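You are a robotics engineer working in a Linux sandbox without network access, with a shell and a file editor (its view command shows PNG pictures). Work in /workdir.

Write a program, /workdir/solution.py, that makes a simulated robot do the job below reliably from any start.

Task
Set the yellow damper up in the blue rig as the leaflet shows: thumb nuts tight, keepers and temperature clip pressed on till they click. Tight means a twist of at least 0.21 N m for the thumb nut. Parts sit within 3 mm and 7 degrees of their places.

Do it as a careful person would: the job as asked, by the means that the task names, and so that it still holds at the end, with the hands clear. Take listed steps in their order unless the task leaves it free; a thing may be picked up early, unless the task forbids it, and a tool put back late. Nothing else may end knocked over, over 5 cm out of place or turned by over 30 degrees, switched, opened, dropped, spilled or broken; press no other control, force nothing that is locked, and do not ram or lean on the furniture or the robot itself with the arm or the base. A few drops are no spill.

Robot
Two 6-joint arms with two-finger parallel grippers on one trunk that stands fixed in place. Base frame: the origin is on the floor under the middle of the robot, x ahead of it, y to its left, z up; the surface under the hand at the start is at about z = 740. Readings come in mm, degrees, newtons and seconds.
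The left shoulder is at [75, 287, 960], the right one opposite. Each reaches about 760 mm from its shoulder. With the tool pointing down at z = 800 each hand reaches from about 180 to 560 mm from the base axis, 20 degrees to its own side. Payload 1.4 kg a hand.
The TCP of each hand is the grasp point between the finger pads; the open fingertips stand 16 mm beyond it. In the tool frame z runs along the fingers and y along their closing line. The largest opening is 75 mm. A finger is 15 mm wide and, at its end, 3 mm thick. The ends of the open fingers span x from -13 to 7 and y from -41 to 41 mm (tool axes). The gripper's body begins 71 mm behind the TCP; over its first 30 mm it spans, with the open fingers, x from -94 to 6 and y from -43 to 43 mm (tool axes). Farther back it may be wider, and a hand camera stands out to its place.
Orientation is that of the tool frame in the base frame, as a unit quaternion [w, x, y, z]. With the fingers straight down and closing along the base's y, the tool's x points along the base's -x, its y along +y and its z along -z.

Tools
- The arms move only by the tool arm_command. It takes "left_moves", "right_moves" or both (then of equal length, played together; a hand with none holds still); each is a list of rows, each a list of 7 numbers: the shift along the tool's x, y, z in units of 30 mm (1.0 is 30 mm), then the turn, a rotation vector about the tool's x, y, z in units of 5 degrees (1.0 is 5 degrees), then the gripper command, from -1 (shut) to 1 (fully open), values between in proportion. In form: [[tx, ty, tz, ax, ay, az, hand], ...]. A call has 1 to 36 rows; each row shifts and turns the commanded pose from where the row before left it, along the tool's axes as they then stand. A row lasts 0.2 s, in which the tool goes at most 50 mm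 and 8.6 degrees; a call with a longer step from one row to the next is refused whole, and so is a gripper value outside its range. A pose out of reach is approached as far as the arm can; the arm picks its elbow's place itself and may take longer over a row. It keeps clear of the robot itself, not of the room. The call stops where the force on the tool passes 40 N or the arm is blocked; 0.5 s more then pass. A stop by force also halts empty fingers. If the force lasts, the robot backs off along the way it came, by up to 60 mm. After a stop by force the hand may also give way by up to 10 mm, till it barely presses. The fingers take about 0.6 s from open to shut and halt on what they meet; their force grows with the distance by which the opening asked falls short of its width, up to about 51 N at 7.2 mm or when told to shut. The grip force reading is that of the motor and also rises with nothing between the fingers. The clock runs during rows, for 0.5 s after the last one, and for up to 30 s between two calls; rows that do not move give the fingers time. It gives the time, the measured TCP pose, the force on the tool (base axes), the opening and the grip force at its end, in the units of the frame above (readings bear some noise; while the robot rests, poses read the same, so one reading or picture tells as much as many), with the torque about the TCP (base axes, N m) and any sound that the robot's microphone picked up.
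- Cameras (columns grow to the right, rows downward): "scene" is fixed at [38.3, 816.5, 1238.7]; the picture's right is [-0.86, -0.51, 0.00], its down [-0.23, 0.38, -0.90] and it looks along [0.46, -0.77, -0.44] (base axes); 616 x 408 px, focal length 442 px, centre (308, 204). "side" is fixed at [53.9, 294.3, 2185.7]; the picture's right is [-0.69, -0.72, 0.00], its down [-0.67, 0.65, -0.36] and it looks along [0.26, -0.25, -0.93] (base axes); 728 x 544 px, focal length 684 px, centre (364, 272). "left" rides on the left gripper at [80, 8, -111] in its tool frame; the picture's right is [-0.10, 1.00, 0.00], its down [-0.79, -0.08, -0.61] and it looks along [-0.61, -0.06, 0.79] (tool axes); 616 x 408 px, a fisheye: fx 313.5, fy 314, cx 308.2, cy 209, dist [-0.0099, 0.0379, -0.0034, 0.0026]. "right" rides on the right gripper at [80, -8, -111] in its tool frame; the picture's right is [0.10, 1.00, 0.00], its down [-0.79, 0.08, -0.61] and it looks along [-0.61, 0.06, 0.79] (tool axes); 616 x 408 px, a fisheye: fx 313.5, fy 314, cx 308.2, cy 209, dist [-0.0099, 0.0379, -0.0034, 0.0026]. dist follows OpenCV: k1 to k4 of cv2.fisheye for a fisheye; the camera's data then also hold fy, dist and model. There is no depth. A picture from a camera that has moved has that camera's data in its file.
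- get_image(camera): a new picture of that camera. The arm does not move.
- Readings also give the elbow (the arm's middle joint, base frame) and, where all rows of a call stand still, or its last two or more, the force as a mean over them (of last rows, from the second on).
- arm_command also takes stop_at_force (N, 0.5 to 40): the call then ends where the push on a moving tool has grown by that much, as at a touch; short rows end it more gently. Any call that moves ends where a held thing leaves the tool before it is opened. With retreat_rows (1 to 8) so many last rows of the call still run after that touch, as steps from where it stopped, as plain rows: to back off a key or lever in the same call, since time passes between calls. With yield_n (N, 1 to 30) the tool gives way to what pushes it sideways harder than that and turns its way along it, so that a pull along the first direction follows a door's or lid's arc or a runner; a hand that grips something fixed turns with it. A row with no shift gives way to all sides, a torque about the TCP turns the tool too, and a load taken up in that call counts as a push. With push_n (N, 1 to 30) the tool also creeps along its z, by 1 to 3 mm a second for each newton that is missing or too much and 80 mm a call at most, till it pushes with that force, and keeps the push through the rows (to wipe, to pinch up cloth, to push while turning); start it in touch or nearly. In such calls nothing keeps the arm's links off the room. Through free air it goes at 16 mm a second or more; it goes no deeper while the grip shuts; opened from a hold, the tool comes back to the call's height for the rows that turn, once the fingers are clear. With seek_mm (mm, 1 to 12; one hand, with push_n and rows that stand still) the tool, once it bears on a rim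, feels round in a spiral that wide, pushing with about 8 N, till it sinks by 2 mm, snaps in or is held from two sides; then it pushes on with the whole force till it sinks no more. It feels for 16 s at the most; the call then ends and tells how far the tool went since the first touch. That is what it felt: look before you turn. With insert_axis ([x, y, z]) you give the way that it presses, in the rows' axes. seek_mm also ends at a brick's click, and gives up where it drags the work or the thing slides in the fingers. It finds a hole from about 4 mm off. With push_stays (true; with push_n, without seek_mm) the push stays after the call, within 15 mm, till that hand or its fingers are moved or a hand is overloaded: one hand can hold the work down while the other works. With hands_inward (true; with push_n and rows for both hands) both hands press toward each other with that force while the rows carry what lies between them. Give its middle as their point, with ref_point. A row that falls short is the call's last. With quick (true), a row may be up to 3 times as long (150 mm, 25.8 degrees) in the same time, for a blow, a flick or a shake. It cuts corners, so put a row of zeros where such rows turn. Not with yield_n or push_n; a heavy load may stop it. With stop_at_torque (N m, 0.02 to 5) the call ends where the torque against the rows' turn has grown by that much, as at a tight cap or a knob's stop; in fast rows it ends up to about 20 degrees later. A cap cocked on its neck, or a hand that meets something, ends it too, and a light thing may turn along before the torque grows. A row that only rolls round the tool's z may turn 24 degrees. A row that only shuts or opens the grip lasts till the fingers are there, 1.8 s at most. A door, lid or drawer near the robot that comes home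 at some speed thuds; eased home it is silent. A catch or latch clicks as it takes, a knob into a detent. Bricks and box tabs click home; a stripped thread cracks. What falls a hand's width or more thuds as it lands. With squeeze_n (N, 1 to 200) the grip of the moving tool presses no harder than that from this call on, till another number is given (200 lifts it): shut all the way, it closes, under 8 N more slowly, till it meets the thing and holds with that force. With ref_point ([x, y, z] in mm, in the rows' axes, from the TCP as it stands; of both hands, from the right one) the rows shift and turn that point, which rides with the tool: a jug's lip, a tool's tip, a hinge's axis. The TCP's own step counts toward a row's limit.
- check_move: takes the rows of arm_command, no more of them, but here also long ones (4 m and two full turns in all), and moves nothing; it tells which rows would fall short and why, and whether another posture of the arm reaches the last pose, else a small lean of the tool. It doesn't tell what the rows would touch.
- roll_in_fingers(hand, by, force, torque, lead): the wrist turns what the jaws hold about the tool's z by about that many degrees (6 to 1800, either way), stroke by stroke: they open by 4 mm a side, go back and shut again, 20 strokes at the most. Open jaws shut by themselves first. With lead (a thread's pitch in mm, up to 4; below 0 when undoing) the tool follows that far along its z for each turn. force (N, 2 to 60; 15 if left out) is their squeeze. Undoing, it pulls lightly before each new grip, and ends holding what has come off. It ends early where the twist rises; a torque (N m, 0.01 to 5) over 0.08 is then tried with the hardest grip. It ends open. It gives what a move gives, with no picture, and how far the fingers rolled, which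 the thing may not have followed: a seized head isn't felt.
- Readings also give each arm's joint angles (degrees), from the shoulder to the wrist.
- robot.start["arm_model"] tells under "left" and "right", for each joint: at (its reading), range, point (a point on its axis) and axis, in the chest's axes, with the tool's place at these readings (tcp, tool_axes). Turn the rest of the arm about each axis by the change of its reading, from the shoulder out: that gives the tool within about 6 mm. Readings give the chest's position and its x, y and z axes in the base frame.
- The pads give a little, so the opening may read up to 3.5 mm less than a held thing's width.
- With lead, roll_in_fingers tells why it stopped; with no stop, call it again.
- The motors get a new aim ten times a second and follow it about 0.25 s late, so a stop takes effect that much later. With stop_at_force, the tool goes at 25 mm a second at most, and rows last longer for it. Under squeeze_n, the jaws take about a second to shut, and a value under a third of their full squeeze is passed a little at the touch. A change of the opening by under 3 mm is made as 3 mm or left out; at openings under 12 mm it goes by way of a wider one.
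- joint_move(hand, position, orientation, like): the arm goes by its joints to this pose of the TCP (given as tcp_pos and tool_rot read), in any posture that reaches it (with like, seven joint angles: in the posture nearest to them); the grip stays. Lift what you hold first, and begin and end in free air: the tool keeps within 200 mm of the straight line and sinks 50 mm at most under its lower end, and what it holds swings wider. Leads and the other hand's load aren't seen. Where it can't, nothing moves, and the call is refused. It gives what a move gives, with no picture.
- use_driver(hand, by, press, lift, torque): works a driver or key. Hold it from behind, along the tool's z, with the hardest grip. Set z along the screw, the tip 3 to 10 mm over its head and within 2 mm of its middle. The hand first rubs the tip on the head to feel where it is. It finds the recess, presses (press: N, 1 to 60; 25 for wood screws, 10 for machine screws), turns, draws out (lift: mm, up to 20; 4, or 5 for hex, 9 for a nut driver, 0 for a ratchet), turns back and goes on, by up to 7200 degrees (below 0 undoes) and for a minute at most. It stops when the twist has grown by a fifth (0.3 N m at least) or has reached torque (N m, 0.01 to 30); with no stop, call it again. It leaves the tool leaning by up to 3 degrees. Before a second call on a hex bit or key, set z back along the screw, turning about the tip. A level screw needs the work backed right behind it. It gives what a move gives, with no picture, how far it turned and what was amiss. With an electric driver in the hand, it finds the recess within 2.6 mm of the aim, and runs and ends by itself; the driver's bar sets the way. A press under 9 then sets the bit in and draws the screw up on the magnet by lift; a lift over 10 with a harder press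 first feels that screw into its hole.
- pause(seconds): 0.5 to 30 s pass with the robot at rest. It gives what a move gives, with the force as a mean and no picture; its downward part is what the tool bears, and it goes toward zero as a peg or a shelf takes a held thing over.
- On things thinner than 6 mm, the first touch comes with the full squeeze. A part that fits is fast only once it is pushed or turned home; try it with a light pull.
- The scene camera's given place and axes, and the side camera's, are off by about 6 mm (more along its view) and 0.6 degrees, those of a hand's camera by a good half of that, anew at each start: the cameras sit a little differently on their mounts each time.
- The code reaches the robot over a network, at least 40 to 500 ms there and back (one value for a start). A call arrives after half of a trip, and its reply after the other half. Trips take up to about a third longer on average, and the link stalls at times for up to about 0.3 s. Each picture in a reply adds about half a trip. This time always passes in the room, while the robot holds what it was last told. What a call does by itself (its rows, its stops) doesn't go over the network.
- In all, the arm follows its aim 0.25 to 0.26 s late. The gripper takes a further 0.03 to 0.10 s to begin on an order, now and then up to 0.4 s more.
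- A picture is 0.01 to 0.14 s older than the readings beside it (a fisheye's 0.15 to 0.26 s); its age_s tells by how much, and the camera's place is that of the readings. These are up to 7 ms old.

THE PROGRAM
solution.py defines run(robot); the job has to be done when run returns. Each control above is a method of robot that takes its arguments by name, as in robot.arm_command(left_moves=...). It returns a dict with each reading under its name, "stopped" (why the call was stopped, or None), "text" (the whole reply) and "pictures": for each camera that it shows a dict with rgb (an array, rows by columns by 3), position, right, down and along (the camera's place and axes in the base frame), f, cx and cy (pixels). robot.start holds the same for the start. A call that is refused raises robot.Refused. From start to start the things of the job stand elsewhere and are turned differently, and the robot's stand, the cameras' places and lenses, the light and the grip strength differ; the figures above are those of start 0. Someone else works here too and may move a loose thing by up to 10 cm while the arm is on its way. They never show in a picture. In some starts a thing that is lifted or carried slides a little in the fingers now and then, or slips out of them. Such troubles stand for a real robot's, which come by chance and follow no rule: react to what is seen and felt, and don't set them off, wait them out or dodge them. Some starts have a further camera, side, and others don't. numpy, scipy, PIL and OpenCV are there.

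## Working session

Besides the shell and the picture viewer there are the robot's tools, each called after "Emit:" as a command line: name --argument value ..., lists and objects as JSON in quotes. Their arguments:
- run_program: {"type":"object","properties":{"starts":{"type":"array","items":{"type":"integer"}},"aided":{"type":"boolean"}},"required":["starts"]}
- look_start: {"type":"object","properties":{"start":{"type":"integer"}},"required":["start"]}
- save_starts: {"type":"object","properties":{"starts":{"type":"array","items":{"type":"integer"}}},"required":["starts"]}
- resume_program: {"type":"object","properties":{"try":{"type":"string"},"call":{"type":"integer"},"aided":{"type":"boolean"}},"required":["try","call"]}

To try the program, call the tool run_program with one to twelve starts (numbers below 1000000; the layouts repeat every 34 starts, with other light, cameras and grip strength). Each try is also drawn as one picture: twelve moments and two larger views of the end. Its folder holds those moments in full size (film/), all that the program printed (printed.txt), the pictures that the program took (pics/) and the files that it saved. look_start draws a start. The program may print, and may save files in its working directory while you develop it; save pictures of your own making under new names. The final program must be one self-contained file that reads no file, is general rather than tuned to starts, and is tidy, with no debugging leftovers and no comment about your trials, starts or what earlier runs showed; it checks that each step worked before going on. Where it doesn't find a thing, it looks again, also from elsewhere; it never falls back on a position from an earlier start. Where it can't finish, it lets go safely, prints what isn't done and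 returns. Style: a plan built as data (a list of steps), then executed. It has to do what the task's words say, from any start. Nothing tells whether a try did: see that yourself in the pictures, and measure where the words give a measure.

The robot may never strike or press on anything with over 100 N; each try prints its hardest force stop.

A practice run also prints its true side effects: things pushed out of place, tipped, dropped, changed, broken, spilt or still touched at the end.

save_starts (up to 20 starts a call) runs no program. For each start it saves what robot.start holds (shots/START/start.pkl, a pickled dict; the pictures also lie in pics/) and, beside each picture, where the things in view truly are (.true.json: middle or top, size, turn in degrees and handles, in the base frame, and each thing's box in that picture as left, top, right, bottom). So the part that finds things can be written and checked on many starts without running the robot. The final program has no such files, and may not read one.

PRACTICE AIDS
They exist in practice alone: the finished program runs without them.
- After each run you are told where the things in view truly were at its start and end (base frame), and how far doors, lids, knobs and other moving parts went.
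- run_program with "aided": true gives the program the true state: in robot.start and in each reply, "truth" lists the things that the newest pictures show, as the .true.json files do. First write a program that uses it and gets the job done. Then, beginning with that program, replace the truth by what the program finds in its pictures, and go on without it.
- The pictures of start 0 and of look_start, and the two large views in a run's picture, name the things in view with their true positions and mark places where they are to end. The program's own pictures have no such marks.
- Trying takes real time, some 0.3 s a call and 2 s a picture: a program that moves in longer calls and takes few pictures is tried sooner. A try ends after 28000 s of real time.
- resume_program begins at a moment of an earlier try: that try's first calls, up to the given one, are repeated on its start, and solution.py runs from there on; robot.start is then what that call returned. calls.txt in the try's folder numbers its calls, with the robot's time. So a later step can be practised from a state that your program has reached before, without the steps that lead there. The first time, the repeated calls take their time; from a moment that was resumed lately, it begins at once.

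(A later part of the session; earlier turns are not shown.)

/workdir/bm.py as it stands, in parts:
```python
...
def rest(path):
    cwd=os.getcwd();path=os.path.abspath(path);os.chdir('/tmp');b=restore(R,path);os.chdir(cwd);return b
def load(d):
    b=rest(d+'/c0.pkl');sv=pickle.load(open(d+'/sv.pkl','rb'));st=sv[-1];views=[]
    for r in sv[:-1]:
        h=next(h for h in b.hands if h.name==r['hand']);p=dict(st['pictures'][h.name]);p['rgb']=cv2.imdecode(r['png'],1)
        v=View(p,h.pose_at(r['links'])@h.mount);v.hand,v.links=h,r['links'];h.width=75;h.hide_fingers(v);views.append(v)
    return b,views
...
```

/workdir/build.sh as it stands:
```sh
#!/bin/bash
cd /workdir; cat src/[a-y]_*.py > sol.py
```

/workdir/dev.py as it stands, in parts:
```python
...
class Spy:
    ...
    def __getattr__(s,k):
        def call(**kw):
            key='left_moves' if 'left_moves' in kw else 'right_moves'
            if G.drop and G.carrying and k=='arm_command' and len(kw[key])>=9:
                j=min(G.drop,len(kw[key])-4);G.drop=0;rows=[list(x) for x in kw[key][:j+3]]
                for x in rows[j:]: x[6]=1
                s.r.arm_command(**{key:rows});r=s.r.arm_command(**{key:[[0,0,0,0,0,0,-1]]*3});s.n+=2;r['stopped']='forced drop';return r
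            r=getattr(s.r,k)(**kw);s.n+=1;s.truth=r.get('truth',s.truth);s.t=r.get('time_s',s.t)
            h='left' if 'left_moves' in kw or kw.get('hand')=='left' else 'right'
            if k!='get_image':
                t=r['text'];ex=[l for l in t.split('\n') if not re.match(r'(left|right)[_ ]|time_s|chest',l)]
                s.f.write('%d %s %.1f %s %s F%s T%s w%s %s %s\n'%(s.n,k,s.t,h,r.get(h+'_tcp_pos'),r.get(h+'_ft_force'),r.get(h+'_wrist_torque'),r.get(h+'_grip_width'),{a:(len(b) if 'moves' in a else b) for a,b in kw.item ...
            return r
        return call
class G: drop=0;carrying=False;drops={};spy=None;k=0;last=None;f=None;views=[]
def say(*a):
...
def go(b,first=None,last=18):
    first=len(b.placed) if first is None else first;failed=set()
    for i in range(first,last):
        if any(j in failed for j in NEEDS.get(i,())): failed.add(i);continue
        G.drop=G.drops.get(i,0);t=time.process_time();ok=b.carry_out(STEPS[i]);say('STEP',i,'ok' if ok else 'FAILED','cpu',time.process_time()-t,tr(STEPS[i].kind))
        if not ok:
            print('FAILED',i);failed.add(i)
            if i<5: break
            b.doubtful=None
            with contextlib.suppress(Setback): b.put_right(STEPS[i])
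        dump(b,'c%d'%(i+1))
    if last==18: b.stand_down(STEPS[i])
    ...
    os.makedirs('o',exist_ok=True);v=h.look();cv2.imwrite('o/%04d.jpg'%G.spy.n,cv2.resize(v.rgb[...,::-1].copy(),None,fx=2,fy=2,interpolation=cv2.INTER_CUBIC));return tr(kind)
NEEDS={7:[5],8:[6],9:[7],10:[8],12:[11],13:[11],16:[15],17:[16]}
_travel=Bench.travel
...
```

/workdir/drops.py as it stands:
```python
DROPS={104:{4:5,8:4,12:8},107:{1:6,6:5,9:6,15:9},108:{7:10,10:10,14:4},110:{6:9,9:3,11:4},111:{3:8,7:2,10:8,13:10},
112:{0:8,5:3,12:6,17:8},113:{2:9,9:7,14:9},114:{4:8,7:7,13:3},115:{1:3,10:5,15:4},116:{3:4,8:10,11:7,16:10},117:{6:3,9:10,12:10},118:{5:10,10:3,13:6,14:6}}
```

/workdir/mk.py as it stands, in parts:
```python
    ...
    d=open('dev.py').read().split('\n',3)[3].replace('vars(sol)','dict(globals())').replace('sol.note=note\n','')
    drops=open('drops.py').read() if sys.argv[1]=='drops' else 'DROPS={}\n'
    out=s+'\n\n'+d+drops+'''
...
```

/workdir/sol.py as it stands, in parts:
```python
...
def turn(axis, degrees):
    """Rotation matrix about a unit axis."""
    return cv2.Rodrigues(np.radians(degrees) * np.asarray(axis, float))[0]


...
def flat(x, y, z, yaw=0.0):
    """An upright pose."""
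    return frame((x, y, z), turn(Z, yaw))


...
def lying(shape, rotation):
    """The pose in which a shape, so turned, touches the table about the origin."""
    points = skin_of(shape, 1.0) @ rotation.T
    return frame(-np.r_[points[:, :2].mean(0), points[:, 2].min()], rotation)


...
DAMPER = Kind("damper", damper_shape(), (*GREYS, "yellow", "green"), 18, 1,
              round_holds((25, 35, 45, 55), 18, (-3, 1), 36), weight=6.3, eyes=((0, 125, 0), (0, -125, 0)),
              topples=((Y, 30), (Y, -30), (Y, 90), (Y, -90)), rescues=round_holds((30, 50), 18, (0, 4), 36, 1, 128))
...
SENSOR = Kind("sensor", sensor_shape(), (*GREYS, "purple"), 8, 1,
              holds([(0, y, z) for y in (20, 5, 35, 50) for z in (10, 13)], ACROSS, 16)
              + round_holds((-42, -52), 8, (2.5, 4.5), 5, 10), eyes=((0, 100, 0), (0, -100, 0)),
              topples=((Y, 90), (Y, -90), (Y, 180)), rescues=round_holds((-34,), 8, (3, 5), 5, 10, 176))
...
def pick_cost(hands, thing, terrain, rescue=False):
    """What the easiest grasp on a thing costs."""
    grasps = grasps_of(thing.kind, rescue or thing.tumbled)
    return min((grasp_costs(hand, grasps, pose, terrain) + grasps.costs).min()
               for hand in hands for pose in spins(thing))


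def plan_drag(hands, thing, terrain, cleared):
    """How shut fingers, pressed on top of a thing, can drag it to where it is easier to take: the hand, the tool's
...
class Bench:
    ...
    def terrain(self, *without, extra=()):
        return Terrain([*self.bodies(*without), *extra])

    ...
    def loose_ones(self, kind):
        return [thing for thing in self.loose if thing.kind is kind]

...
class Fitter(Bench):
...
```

```bash
cd /workdir && python - <<'E'
s=open('dev.py').read()
s=s.replace("if G.drop and G.carrying and k=='arm_command' and len(kw[key])>=9:\n                j=min(G.drop,len(kw[key])-4);G.drop=0;","if G.drop and G.carrying and (G.final or G.fresh) and k=='arm_command' and len(kw[key])>=9:\n                j=min(G.drop.pop(0),len(kw[key])-4);G.fresh=False;")
s=s.replace("class G: drop=0;","class G: final=False;fresh=True;only=None;drop=0;")
s=s.replace("        G.drop=G.drops.get(i,0);","        if G.only and i not in G.only: continue\n        G.fresh=True;G.drop=list(G.drops.get(i,()));")
s=s.replace("NEEDS={7:[5]","NEEDS={2:[0],3:[1],4:[0,1],5:[4],6:[4],14:[4],7:[5]").replace("            if i<5: break\n","")
s+='''
_thread=Fitter.thread_on
def _thr(b,*a):
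    G.final=True
    try: return _thread(b,*a)
    finally: G.final=False
Fitter.thread_on=_thr
'''
open('dev.py','w').write(s)
import random
random.seed(5);D={}
for st in (152,153,154,155,156,157,158,160,161,162,163,165):
    r=lambda n:[random.randint(3,13) for _ in range(n)]
    D[st]={random.choice((0,1)):r(1),4:r(2),11:r(2),14:r(1),15:r(1)}
open('drops.py','w').write('DROPS=%r\nG.only=(0,1,2,3,4,11,14,15)\n'%D)
E
cat drops.py | cut -c1-400; cat > t_dr.py <<'E'
from fv import *
for d,c,kind,pose in (('048_start110',11,SENSOR,flat(-96,-17,0)@lying(SENSOR.shape,turn(Y,90))),('045_start43',4,DAMPER,pickle.load(open('/tmp/x.pkl','rb')))):
    b=rest('runs/%s/c%d.pkl'%(d,c));t=b.loose_ones(kind)[0];t.pose=pose;t0=time.process_time()
    print(pick_cost(b.hands,t,b.terrain(t),True));p=plan_drag(b.hands,t,b.terrain(),b.terrain(t));print(p and (p[0].name,p[1],p[2]),time.process_time()-t0)
E
python t_dr.py; python t_f4.py 34 | sed 's/  */ /g; s/array//g' | cut -c1-330
```

```text
DROPS={152: {1: [8], 4: [13, 11], 11: [3, 10], 14: [6], 15: [13]}, 153: {0: [5], 4: [4, 8], 11: [10, 6], 14: [9], 15: [11]}, 154: {0: [12], 4: [6, 3], 11: [6, 9], 14: [7], 15: [5]}, 155: {1: [5], 4: [4, 5], 11: [12, 12], 14: [10], 15: [5]}, 156: {0: [3], 4: [3, 6], 11: [6, 5], 14: [5], 15: [7]}, 157: {1: [6], 4: [11, 13], 11: [13, 6], 14: [5], 15: [6]}, 158: {1: [7], 4: [3, 8], 11: [9, 5], 14: [5]
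G.only=(0,1,2,3,4,11,14,15)
inf
('left', array([[ -0.94,   0.  ,   0.34, -95.11],
       [  0.  ,   1.  ,   0.  ,  -9.35],
       [ -0.34,   0.  ,  -0.94,  35.68],
       [  0.  ,   0.  ,   0.  ,   1.  ]]), array([-28.28,  28.28,   0.  ])) 8.311583239
inf
None 12.105811368
048_start112 [130. 248.2 18. ] 7 [(([139., 270., 18.]), 90), (([141., 275., 18.]), 90), (([142., 274., 18.]), 90), (([140., 269., 18.]), 90)] 4s
 made out [(([139.76, 270.66, 17.43]), 96, 0.29, 0.58), (([142.49, 273.53, 16.59]), 90, 0.29, 0.49), (([141.22, 274.08, 16.59]), 90, 0.29, 0.49), (([141.21, 274.08, 16.59]), 90, 0.29, 0.49), (([140.32, 268.57, 16.55]), 90, 0.25, 0.45), (([140.32, 268.57, 16.55]), 90, 0.25, 0.45)]
 -> None 11s
048_start110 [-101. -16.8 8. ] 7 [(([-102., 6., 8.]), 90), (([-100., 7., 10.]), 0), (([-98., 6., 8.]), 90), (([-99., 22., 10.]), 0), (([-100., 6., 4.]), 180), (([-97., 22., 8.]), 90)] 7s
 made out [(([-100.21, 1.16, 5.99]), 177, 0.56, 0.86), (([-100.21, 1.15, 6. ]), 177, 0.56, 0.86), (([-99.74, 17.21, 5.96]), 177, 0.56, 0.82), (([-100.45, 6.46, 9.99]), 0, 0.45, 0.87), (([-99.75, 17.2 , 5.97]), 177, 0.56, 0.82), (([-100.65, -14.33, 6.03]), 177, 0.48, 0.76)]
 -> (([-100.97, -21.79, 8.01]), np.float64(177.01292052030527)) 11s
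 plan (np.float64(213.56632995168405), np.False_, 'left', ([-234.21, 64.52, 18.27]), np.float64(128.98600330145058), ([ 1.71, -34. , 3.3 ])) 12s
```

```bash
cd /workdir && ls && ls runs | tail -20
```

```text
__pycache__
ba.py
ba2.py
bm.py
build.sh
c1.py
c1x.py
c2.py
c3.py
c4.py
c5.py
cl.sh
col.py
cr.py
crop.py
ct.py
cu.py
cz.py
cz2.py
d1.py
d2.py
d3.py
d4.py
dev.py
drops.py
dv.py
e.py
e1.py
e10.py
e11.py
e12.py
e13.py
e14.py
e15.py
e16.py
e17.py
e18.py
e19.py
e2.py
e20.py
e21.py
e3.py
e9.py
ed.py
ex.py
f1.py
fv.py
g1.py
g2.py
g3.py
g4.py
g5.py
g6.py
g7.py
h1.py
hc.py
hr.py
id1.py
id2.py
k0.py
k1.py
kin.py
kp.py
l1.py
lg.sh
lib_cam.py
lint.py
lp.py
m1.py
m2.py
mk.py
mv.py
mvs.py
o1.py
off.py
opt_look.py
p1.py
p2.py
p3.py
p4.py
p5.py
p6.py
pics
pl.py
plot.py
r1.py
r2.py
r3.py
runs
s1.py
s2.py
s3.py
sh.py
shots
sol.py
sol_046.py
solution.py
src
src_bak1
src_bak10
src_bak2
src_bak3
src_bak4
src_bak5
src_bak6
src_bak7
src_bak8
src_bak9
st.py
start0
t0.py
t1.py
t2.py
t3.py
t4.py
t5.py
t9.py
t_blk.py
t_cal.py
t_conf.py
t_d.py
t_dr.py
t_f.py
t_f2.py
t_f3.py
t_f4.py
t_flip.py
t_held.py
t_hops.py
t_k.py
t_k2.py
t_los.py
t_n.py
t_n2.py
t_none.py
t_p.py
t_r.py
t_s.py
t_s0.py
t_s3.py
t_s4.py
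t_s5.py
t_slid.py
t_v.py
t_w2.py
t_why.py
v
vw.py
048_start111
048_start112
048_start113
048_start114
048_start115
048_start116
048_start117
048_start118
049_start119
049_start120
049_start121
049_start122
049_start123
049_start124
049_start126
049_start127
049_start130
049_start131
049_start149
049_start151
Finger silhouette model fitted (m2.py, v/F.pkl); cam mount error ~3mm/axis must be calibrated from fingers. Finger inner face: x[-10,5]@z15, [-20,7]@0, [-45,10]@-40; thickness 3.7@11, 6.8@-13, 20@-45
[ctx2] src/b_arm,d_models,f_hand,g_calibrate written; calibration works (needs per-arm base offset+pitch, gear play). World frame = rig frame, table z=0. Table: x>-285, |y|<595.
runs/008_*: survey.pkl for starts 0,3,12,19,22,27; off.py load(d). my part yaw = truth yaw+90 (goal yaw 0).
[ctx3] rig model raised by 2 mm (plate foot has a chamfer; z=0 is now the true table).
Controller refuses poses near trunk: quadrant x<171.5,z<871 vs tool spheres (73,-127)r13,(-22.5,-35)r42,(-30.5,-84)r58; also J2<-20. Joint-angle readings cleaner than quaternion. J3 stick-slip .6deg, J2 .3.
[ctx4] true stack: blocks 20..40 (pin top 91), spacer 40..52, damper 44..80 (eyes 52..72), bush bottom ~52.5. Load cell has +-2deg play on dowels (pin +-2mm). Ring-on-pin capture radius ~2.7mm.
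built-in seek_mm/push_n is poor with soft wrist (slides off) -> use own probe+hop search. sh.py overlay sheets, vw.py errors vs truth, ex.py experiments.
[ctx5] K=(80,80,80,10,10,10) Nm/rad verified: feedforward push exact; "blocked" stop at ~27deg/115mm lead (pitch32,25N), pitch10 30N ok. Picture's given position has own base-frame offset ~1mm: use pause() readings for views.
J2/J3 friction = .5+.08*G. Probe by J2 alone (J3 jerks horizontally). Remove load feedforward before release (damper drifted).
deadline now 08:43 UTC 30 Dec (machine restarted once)
```

```bash
cd /workdir && cat mk.py drops.py dev.py && wc -l src/* && diff -r src src_bak10
```

```text
"""python mk.py release | log | drops  -> solution.py"""
import ast,sys,os,re
os.system('./build.sh');s=open('sol.py').read()
def release(s):
    lines=s.split('\n');kill=set()
    for n in ast.walk(ast.parse(s)):
        if isinstance(n,ast.FunctionDef) and n.name=='note': kill|=set(range(n.lineno-1,n.end_lineno+2))
        if isinstance(n,ast.Expr) and isinstance(n.value,ast.Call) and getattr(n.value.func,'id','')=='note': kill|=set(range(n.lineno-1,n.end_lineno))
        if isinstance(n,ast.For) and all(isinstance(c,ast.Expr) and getattr(getattr(c.value,'func',0),'id','')=='note' for c in n.body): kill.add(n.lineno-1)
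    s='\n'.join(l for i,l in enumerate(lines) if i not in kill).rstrip()+'\n';ast.parse(s);assert 'note(' not in s;return s
if sys.argv[1]=='release': out=release(s)
else:
    d=open('dev.py').read().split('\n',3)[3].replace('vars(sol)','dict(globals())').replace('sol.note=note\n','')
    drops=open('drops.py').read() if sys.argv[1]=='drops' else 'DROPS={}\n'
    out=s+'\n\n'+d+drops+'''
def run(robot):
    G.drops=DROPS.get(int((re.findall(r'start(\\d+)',os.getcwd()) or [0])[-1]),{})
    b=fresh(robot);survey(b);go(b)
'''
open(sys.argv[2] if len(sys.argv)>2 else 'solution.py','w').write(out)
DROPS={152: {1: [8], 4: [13, 11], 11: [3, 10], 14: [6], 15: [13]}, 153: {0: [5], 4: [4, 8], 11: [10, 6], 14: [9], 15: [11]}, 154: {0: [12], 4: [6, 3], 11: [6, 9], 14: [7], 15: [5]}, 155: {1: [5], 4: [4, 5], 11: [12, 12], 14: [10], 15: [5]}, 156: {0: [3], 4: [3, 6], 11: [6, 5], 14: [5], 15: [7]}, 157: {1: [6], 4: [11, 13], 11: [13, 6], 14: [5], 15: [6]}, 158: {1: [7], 4: [3, 8], 11: [9, 5], 14: [5], 15: [7]}, 160: {0: [8], 4: [7, 12], 11: [12, 3], 14: [12], 15: [13]}, 161: {1: [4], 4: [7, 8], 11: [7, 10], 14: [8], 15: [5]}, 162: {1: [10], 4: [5, 3], 11: [7, 3], 14: [8], 15: [9]}, 163: {0: [11], 4: [9, 8], 11: [9, 12], 14: [3], 15: [10]}, 165: {0: [5], 4: [12, 6], 11: [4, 6], 14: [10], 15: [8]}}
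G.only=(0,1,2,3,4,11,14,15)
import sys;sys.path.insert(0,'/workdir')
import sol
from sol import *
import pickle,time,os,re
np.set_printoptions(suppress=True,precision=2,linewidth=200)
KINDS={k.name:k for k in vars(sol).values() if isinstance(k,Kind)}
TRUE={'load cell':'load cell','crosshead':'crosshead block','damper':'test damper','spacer':'eye spacer','bush':'eye bush','washer':'eye washer','weight':'load weight','sensor':'stroke sensor','saddle':'load saddle','thumb nut':'thumb nut','keeper':'sensor keeper'}
class Spy:
    def __init__(s,robot,n=0): s.r=robot;s.n=n;s.start=robot.start;s.Refused=robot.Refused;s.truth=None;s.t=robot.start.get('time_s',0);s.f=open('calls.log','a')
    def __getattr__(s,k):
        def call(**kw):
            key='left_moves' if 'left_moves' in kw else 'right_moves'
            if G.drop and G.carrying and (G.final or G.fresh) and k=='arm_command' and len(kw[key])>=9:
                j=min(G.drop.pop(0),len(kw[key])-4);G.fresh=False;rows=[list(x) for x in kw[key][:j+3]]
                for x in rows[j:]: x[6]=1
                s.r.arm_command(**{key:rows});r=s.r.arm_command(**{key:[[0,0,0,0,0,0,-1]]*3});s.n+=2;r['stopped']='forced drop';return r
            r=getattr(s.r,k)(**kw);s.n+=1;s.truth=r.get('truth',s.truth);s.t=r.get('time_s',s.t)
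            h='left' if 'left_moves' in kw or kw.get('hand')=='left' else 'right'
            if k!='get_image':
                t=r['text'];ex=[l for l in t.split('\n') if not re.match(r'(left|right)[_ ]|time_s|chest',l)]
                s.f.write('%d %s %.1f %s %s F%s T%s w%s %s %s\n'%(s.n,k,s.t,h,r.get(h+'_tcp_pos'),r.get(h+'_ft_force'),r.get(h+'_wrist_torque'),r.get(h+'_grip_width'),{a:(len(b) if 'moves' in a else b) for a,b in kw.items() if a not in('position','orientation','like','hand')},' | '.join(ex)[:600]));s.f.flush()
            return r
        return call
class G: final=False;fresh=True;only=None;drop=0;carrying=False;drops={};spy=None;k=0;last=None;f=None;views=[]
def say(*a):
    if G.f is None: G.f=open('log.txt','a')
    print('[%d %.0f]'%(G.spy.n,G.spy.t),*[('%.2f'%x if isinstance(x,float) else x) for x in a],file=G.f,flush=True)
def note(*a):
    if a[0]=='surveyed': G.views=a[1];return
    if a[0]=='candidate' and G.spy.n<95: return
    if len(a)>1 and isinstance(a[1],View):
        v,bodies,fit=a[1:4]
        if G.last is None or G.last[0] is not v:
            G.k+=1;G.last=(v,cv2.resize(v.rgb[...,::-1].copy(),None,fx=2,fy=2,interpolation=cv2.INTER_CUBIC))
            os.makedirs('o',exist_ok=True)
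        im=G.last[1];col=(255,0,255) if a[0]!='rig' else (0,255,0)
        for u in v.project(v.visible_edges(bodies)[0]): cv2.circle(im,tuple(((u+.5)*32-8).astype(int)),12,col,-1,cv2.LINE_AA,4)
        cv2.imwrite('o/%04d.jpg'%G.spy.n,im)
        names={id(k.shape):k.name for k in KINDS.values()}
        with open('views.pkl','ab') as f: pickle.dump(dict(n=G.spy.n,tag=a[0],png=cv2.imencode('.png',v.rgb)[1],free=cv2.imencode('.png',v.free)[1],pose=v.pose,focal=v.focal,centre=v.centre,lens=v.lens,tool=v.pose@inverse(v.hand.mount),hand=v.hand.name,wood=v.hand.wood,bodies=[(names.get(id(s),'rig'),p) for s,p in bodies],truth=G.spy.truth,support=fit.support),f)
        say(a[0],'step',fit.step,'sup',fit.support,'n',fit.count,*a[4:])
    else: say(*a)
sol.note=note
def dump(b,name):
    hs=[{k:v for k,v in vars(h).items() if k!='robot'} for h in b.hands]
    pickle.dump((G.spy.n,hs,[[(t.kind.name,t.pose) for t in L] for L in (b.loose,b.placed)],b.working and b.working.name),open(name+'.pkl','wb'));say('checkpoint',name)
def restore(robot,path):
    n,hs,L,w=pickle.load(open(path,'rb'));G.spy=Spy(robot,n);b=Fitter.__new__(Fitter);b.hands=[]
    for d in hs:
        h=Hand.__new__(Hand);h.heard='';vars(h).update(d);h.robot=G.spy;b.hands.append(h)
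    b.loose,b.placed=[[Thing(KINDS[k],p) for k,p in l] for l in L];b.working=next((h for h in b.hands if h.name==w),None)
    b.grip=b.doubtful=None;b.shunned=[];b.dropped=set();b.chance=np.random.default_rng(0)
    return b
def fresh(robot):
    G.spy=Spy(robot);return Fitter(G.spy)
def survey(b):
    b.survey();views=G.views;pickle.dump([dict(hand=v.hand.name,links=v.links,png=cv2.imencode('.png',v.rgb)[1]) for v in views]+[G.spy.start],open('sv.pkl','wb'));dump(b,'c0')
def go(b,first=None,last=18):
    first=len(b.placed) if first is None else first;failed=set()
    for i in range(first,last):
        if any(j in failed for j in NEEDS.get(i,())): failed.add(i);continue
        if G.only and i not in G.only: continue
        G.fresh=True;G.drop=list(G.drops.get(i,()));t=time.process_time();ok=b.carry_out(STEPS[i]);say('STEP',i,'ok' if ok else 'FAILED','cpu',time.process_time()-t,tr(STEPS[i].kind))
        if not ok:
            print('FAILED',i);failed.add(i)
            b.doubtful=None
            with contextlib.suppress(Setback): b.put_right(STEPS[i])
        dump(b,'c%d'%(i+1))
    if last==18: b.stand_down(STEPS[i])
def tr(kind):
    return [(t['centre'],t['yaw'],t['tilt'],t['foot_top_z']) for t in G.spy.truth or [] if t['name']==TRUE.get(kind.name) or 'clip' in t['name'] and kind is CLIP]
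_cmd=Hand.command
def _command(h,aims,hold=0,**o):
    a0,q0=h.aim.copy(),h.joints.copy();r=_cmd(h,aims,hold,**o)
    with open('moves.pkl','ab') as f: pickle.dump(dict(n=G.spy.n,hand=h.name,a0=a0,q0=q0,aims=np.array(aims),hold=hold,q1=h.joints.copy(),F=h.force,T=h.torque,w=h.width,touch=h.touching,stop=r,load=h.load.copy()),f)
    return r
Hand.command=_command
def peek(h,kind):
    os.makedirs('o',exist_ok=True);v=h.look();cv2.imwrite('o/%04d.jpg'%G.spy.n,cv2.resize(v.rgb[...,::-1].copy(),None,fx=2,fy=2,interpolation=cv2.INTER_CUBIC));return tr(kind)
NEEDS={2:[0],3:[1],4:[0,1],5:[4],6:[4],14:[4],7:[5],8:[6],9:[7],10:[8],12:[11],13:[11],16:[15],17:[16]}
_travel=Bench.travel
def _trav(b,hand,pose,grip=None):
    G.carrying=bool(grip)
    try: return _travel(b,hand,pose,grip)
    finally: G.carrying=False
Bench.travel=_trav
_again=Fitter.find_again
def _ag(b,thing,step):
    try: _again(b,thing,step)
    finally: say('again',thing.kind.name,[(t.middle,round(tilt_of(t.pose))) for t in b.loose if t.kind is thing.kind],tr(thing.kind))
Fitter.find_again=_ag

_thread=Fitter.thread_on
def _thr(b,*a):
    G.final=True
    try: return _thread(b,*a)
    finally: G.final=False
Fitter.thread_on=_thr
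    80 src/a_geom.py
   108 src/b_arm.py
   141 src/c_shape.py
    77 src/d_models.py
   210 src/d_parts.py
   158 src/e_view.py
   227 src/f_hand.py
   129 src/g_calibrate.py
   211 src/h_find.py
   278 src/i_plan.py
    52 src/j_steps.py
   178 src/k_bench.py
   502 src/l_fitter.py
    11 src/m_run.py
  2362 total
diff -r src/i_plan.py src_bak10/i_plan.py
222,240d221
< def plan_drag(hands, thing, terrain, cleared):
<     """How shut fingers, pressed on top of a thing, can drag it to where it is easier to take: the hand, the tool's
<     pose just over the thing, and the shift. cleared: the terrain without the thing."""
<     skin = apply(thing.pose, skin_of(thing.kind.shape, 2.0))
<     top = frame((*thing.middle[:2], skin[norm((skin - thing.middle)[:, :2]) < 8, 2].max(initial=0) + 2))
<     touches = Grasps(WASHER, [frame(0 * Z, pointing(0, pitch)) @ frame(-np.array(FINGER_CORNERS[pitch > 0]))
<                               for pitch in range(-40, 51, 10)], [0] * 10, [0] * 10)
<     best, plan = CRAMPED, None
<     for hand, yaw in itertools.product(hands, range(0, 360, 45)):
<         shift = 40 * turn(Z, yaw) @ X
<         way = skin + np.linspace(0.2, 1, 5)[:, None, None] * shift
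<         if cleared.headroom(way, 0).min() > -2 and way[..., 0].min() > TOP[0, 0] + 20:
<             costs = grasp_costs(hand, touches, top, terrain) + grasp_costs(hand, touches, shifted(top, shift), cleared)
<             costs += min(pick_cost(hands, Thing(thing.kind, shifted(thing.pose, shift)), cleared, True), 100)
<             if costs.min() < best:
<                 best, plan = costs.min(), (hand, top @ touches.poses.reshape(-1, 4, 4)[costs.argmin()], shift)
<     return plan
< 
< 
diff -r src/k_bench.py src_bak10/k_bench.py
119,123c119,122
<         merits = [settle_leaning(views, thing, others, terrain) * (0.9 if thing.tumbled else 1) for thing in things]
<         shares = [colour_share(views, thing, others) for thing in things]
<         note("made out", [(thing.middle, round(tilt_of(thing.pose)), round(float(merit), 2), round(float(share), 2)) for thing, merit, share in zip(things, merits, shares)])
<         scores = [merit * (1 + share) * (merit > 0.3 and share > 0.4) for merit, share in zip(merits, shares)]
<         return Thing(guess.kind, things[np.argmax(scores)].pose, True) if max(scores) > 0.55 else None
---
>         merits = [settle_leaning(views, thing, others, terrain) * (colour_share(views, thing, others) > 0.4)
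>                   * (0.9 if thing.tumbled else 1) for thing in things]
>         note("made out", [(thing.middle, round(tilt_of(thing.pose)), round(float(merit), 2)) for thing, merit in zip(things, merits)])
>         return Thing(guess.kind, things[np.argmax(merits)].pose, True) if max(merits) > 0.34 else None
diff -r src/l_fitter.py src_bak10/l_fitter.py
120,139d119
<     def drag(self, thing):
<         """Drags a thing that no hand can take to a better place, if there is one."""
<         plan = plan_drag(self.hands, thing, self.terrain(), self.terrain(thing))
<         note("drag", thing.kind.name, thing.middle, plan and (plan[0].name, plan[2]))
<         if plan:
<             hand, tool, shift = plan
<             hand.opening, thing.handled, self.doubtful = 0, True, thing
<             self.travel(hand, hand.within_reach(shifted(tool, 25 * Z)))
<             hand.slide(shifted(tool, 4 * Z), hold=1)
<             hand.home_in(shifted(tool, 4 * Z), FINGER_END, (1.5, 1.5, 2, 3, 3, 3))
<             hand.dip(FINGER_END, apply(tool, FINGER_END)[2] - 8)
<             lead = 4 * leads_to_press(hand.side, hand.joints + hand.offsets, FINGER_END)
<             note("on top", difference(hand.pose, tool))
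<             hand.slide(shifted(hand.pose, shift), 2.5, 1, touching=True, lead=lead, may_stop=True)
<             note("dragged", difference(hand.pose, tool), hand.force)
<             hand.relax()
<             hand.slide(shifted(hand.pose, 30 * Z), 6)
<             hand.opening = FULL_OPENING / 2
<             raise Setback("it had to be dragged clear")
< 
171,172d150
<             if dearest > CRAMPED and not step.carries(thing) and not (transfer and transfer.cost < CRAMPED):
<                 self.drag(thing)
```

```bash
cd /workdir && sed -i 's/if max(scores) > 0.55 else None/if max(scores) > 0.5 else None/' src/k_bench.py && python mk.py drops && cp -r src src_bak11 && python -c "import ast;ast.parse(open('solution.py').read())" && sed -n 95,200p src/l_fitter.py
```

```text
    def bring_forward(self, step):
        """Moves the parts beside the rig that this step would put out of the hands' reach."""
        for thing in list(self.loose):
            if thing.kind.holds and thing.kind is not step.kind and RIG.distance(thing.pose[:3, 3]) < 160:
                later = self.terrain(thing, extra=[(step.kind.shape, step.goal)])
                cost = pick_cost(self.hands, thing, later)
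                if cost > AWKWARD and cost > pick_cost(self.hands, thing, self.terrain(thing)) + 2:
                    self.move_aside(thing)

    def make_room(self, thing):
        """Moves a part aside that keeps the hands from this one."""
        def is_free(*without):
            return pick_cost(self.hands, thing, self.terrain(*without), True) < CRAMPED

        for other in () if is_free(thing) else self.loose:
            if other.kind.holds and other.distance(thing.middle) < 150 and is_free(thing, other):
                return self.move_aside(other)

    def move_aside(self, thing):
        transfer = plan_transfer(self.hands, thing, step_for(thing.kind), self.terrain(thing), self.shunned, True)
        note("aside", thing.kind.name, thing.pose[:3, 3], transfer and transfer.target[:3, 3])
        if transfer and transfer.cost < CRAMPED:
            self.set_down(self.take_hold(thing, transfer), transfer.target)

    def drag(self, thing):
        """Drags a thing that no hand can take to a better place, if there is one."""
        plan = plan_drag(self.hands, thing, self.terrain(), self.terrain(thing))
        note("drag", thing.kind.name, thing.middle, plan and (plan[0].name, plan[2]))
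        if plan:
            hand, tool, shift = plan
            hand.opening, thing.handled, self.doubtful = 0, True, thing
            self.travel(hand, hand.within_reach(shifted(tool, 25 * Z)))
            hand.slide(shifted(tool, 4 * Z), hold=1)
            hand.home_in(shifted(tool, 4 * Z), FINGER_END, (1.5, 1.5, 2, 3, 3, 3))
            hand.dip(FINGER_END, apply(tool, FINGER_END)[2] - 8)
            lead = 4 * leads_to_press(hand.side, hand.joints + hand.offsets, FINGER_END)
            note("on top", difference(hand.pose, tool))
            hand.slide(shifted(hand.pose, shift), 2.5, 1, touching=True, lead=lead, may_stop=True)
            note("dragged", difference(hand.pose, tool), hand.force)
            hand.relax()
            hand.slide(shifted(hand.pose, 30 * Z), 6)
            hand.opening = FULL_OPENING / 2
            raise Setback("it had to be dragged clear")

    def fit(self, step):
        thing, transfer = self.choose(step)
        while not transfer.final:
            self.set_down(self.take_hold(thing, transfer), transfer.target)
            if thing.tumbled:
                raise Setback("it had to be tipped over")
            thing, transfer = self.choose(step)
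        on_pins = step.carries(thing)
        grip = self.take_hold(thing, transfer)
        goal = shifted(grip.pose, (step.seat[2] - grip.pose[2, 3]) * Z)
        if not on_pins or step.finish == "screw" and not self.catches_thread(grip, transfer.stroke):
            goal = self.thread_on(grip, step, transfer)
        finish = {"rest": self.lower, "click": self.press_home, "screw": self.screw_down}[step.finish]
        finish(grip, step, goal, transfer)
        self.let_go(grip)
        if step.kind is BUSH and thing.pose[2, 3] > step.seat[2] + 12:
            self.shake_in(thing)
        self.confirm(thing, step, self.goal_on_bases(step, transfer.target), grip.hand)

    def choose(self, step):
        """The part for a step, the leftmost first as the steps go from left to right, and how to move it."""
        if not self.loose_ones(step.kind):
            self.find_again(Thing(step.kind, step.goal), step)
        things = sorted(self.loose_ones(step.kind),
                        key=lambda thing: (not step.carries(thing), thing.tumbled, -thing.pose[1, 3]))
        if not things:
            raise Setback("it is nowhere to be seen")
        for (rescue, dearest), thing in itertools.product(((False, CRAMPED), (True, CRAMPED), (True, np.inf)), things):
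            if dearest > CRAMPED:
                self.make_room(thing)
            transfer = plan_transfer(self.hands, thing, step, self.terrain(thing), self.shunned, rescue=rescue)
            if dearest > CRAMPED and not step.carries(thing) and not (transfer and transfer.cost < CRAMPED):
                self.drag(thing)
            if transfer and transfer.cost < dearest:
                note("==", step.label, transfer.hand.name, transfer.cost, transfer.width, transfer.final, transfer.stroke, "pitch",
                     -np.degrees(np.arcsin((thing.pose @ transfer.grasp)[2, 0])), "at", apply(transfer.grasp, FINGER_END), thing.pose[:3, 3])
                return thing, transfer
        self.doubtful = things[0]
        raise Setback("no hand could take it")

    def put_right(self, step):
        """After a setback: frees the hand, and finds the part again."""
        grip = self.grip
        if grip and grip.holds and grip.thing in self.loose:
            grip.hand.relax()
            held = Thing(grip.thing.kind, grip.pose)
            if not (step.carries(held, 5) or step.carries(held) and (self.clicked or self.is_pinned(grip))):
                self.put_aside(grip)
        if self.grip:
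            self.let_go(grip)
        if self.doubtful and self.doubtful not in self.placed:
            self.find_again(self.doubtful, step)
        self.doubtful = None

    def find_again(self, thing, step):
        """Looks for a part on its pins, then about where it was last, then all over the table."""
        kind, place = thing.kind, thing.pose[:3, 3]
        if thing in self.loose:
            self.loose.remove(thing)
        if thing.handled:
            self.dropped.add(kind)
```

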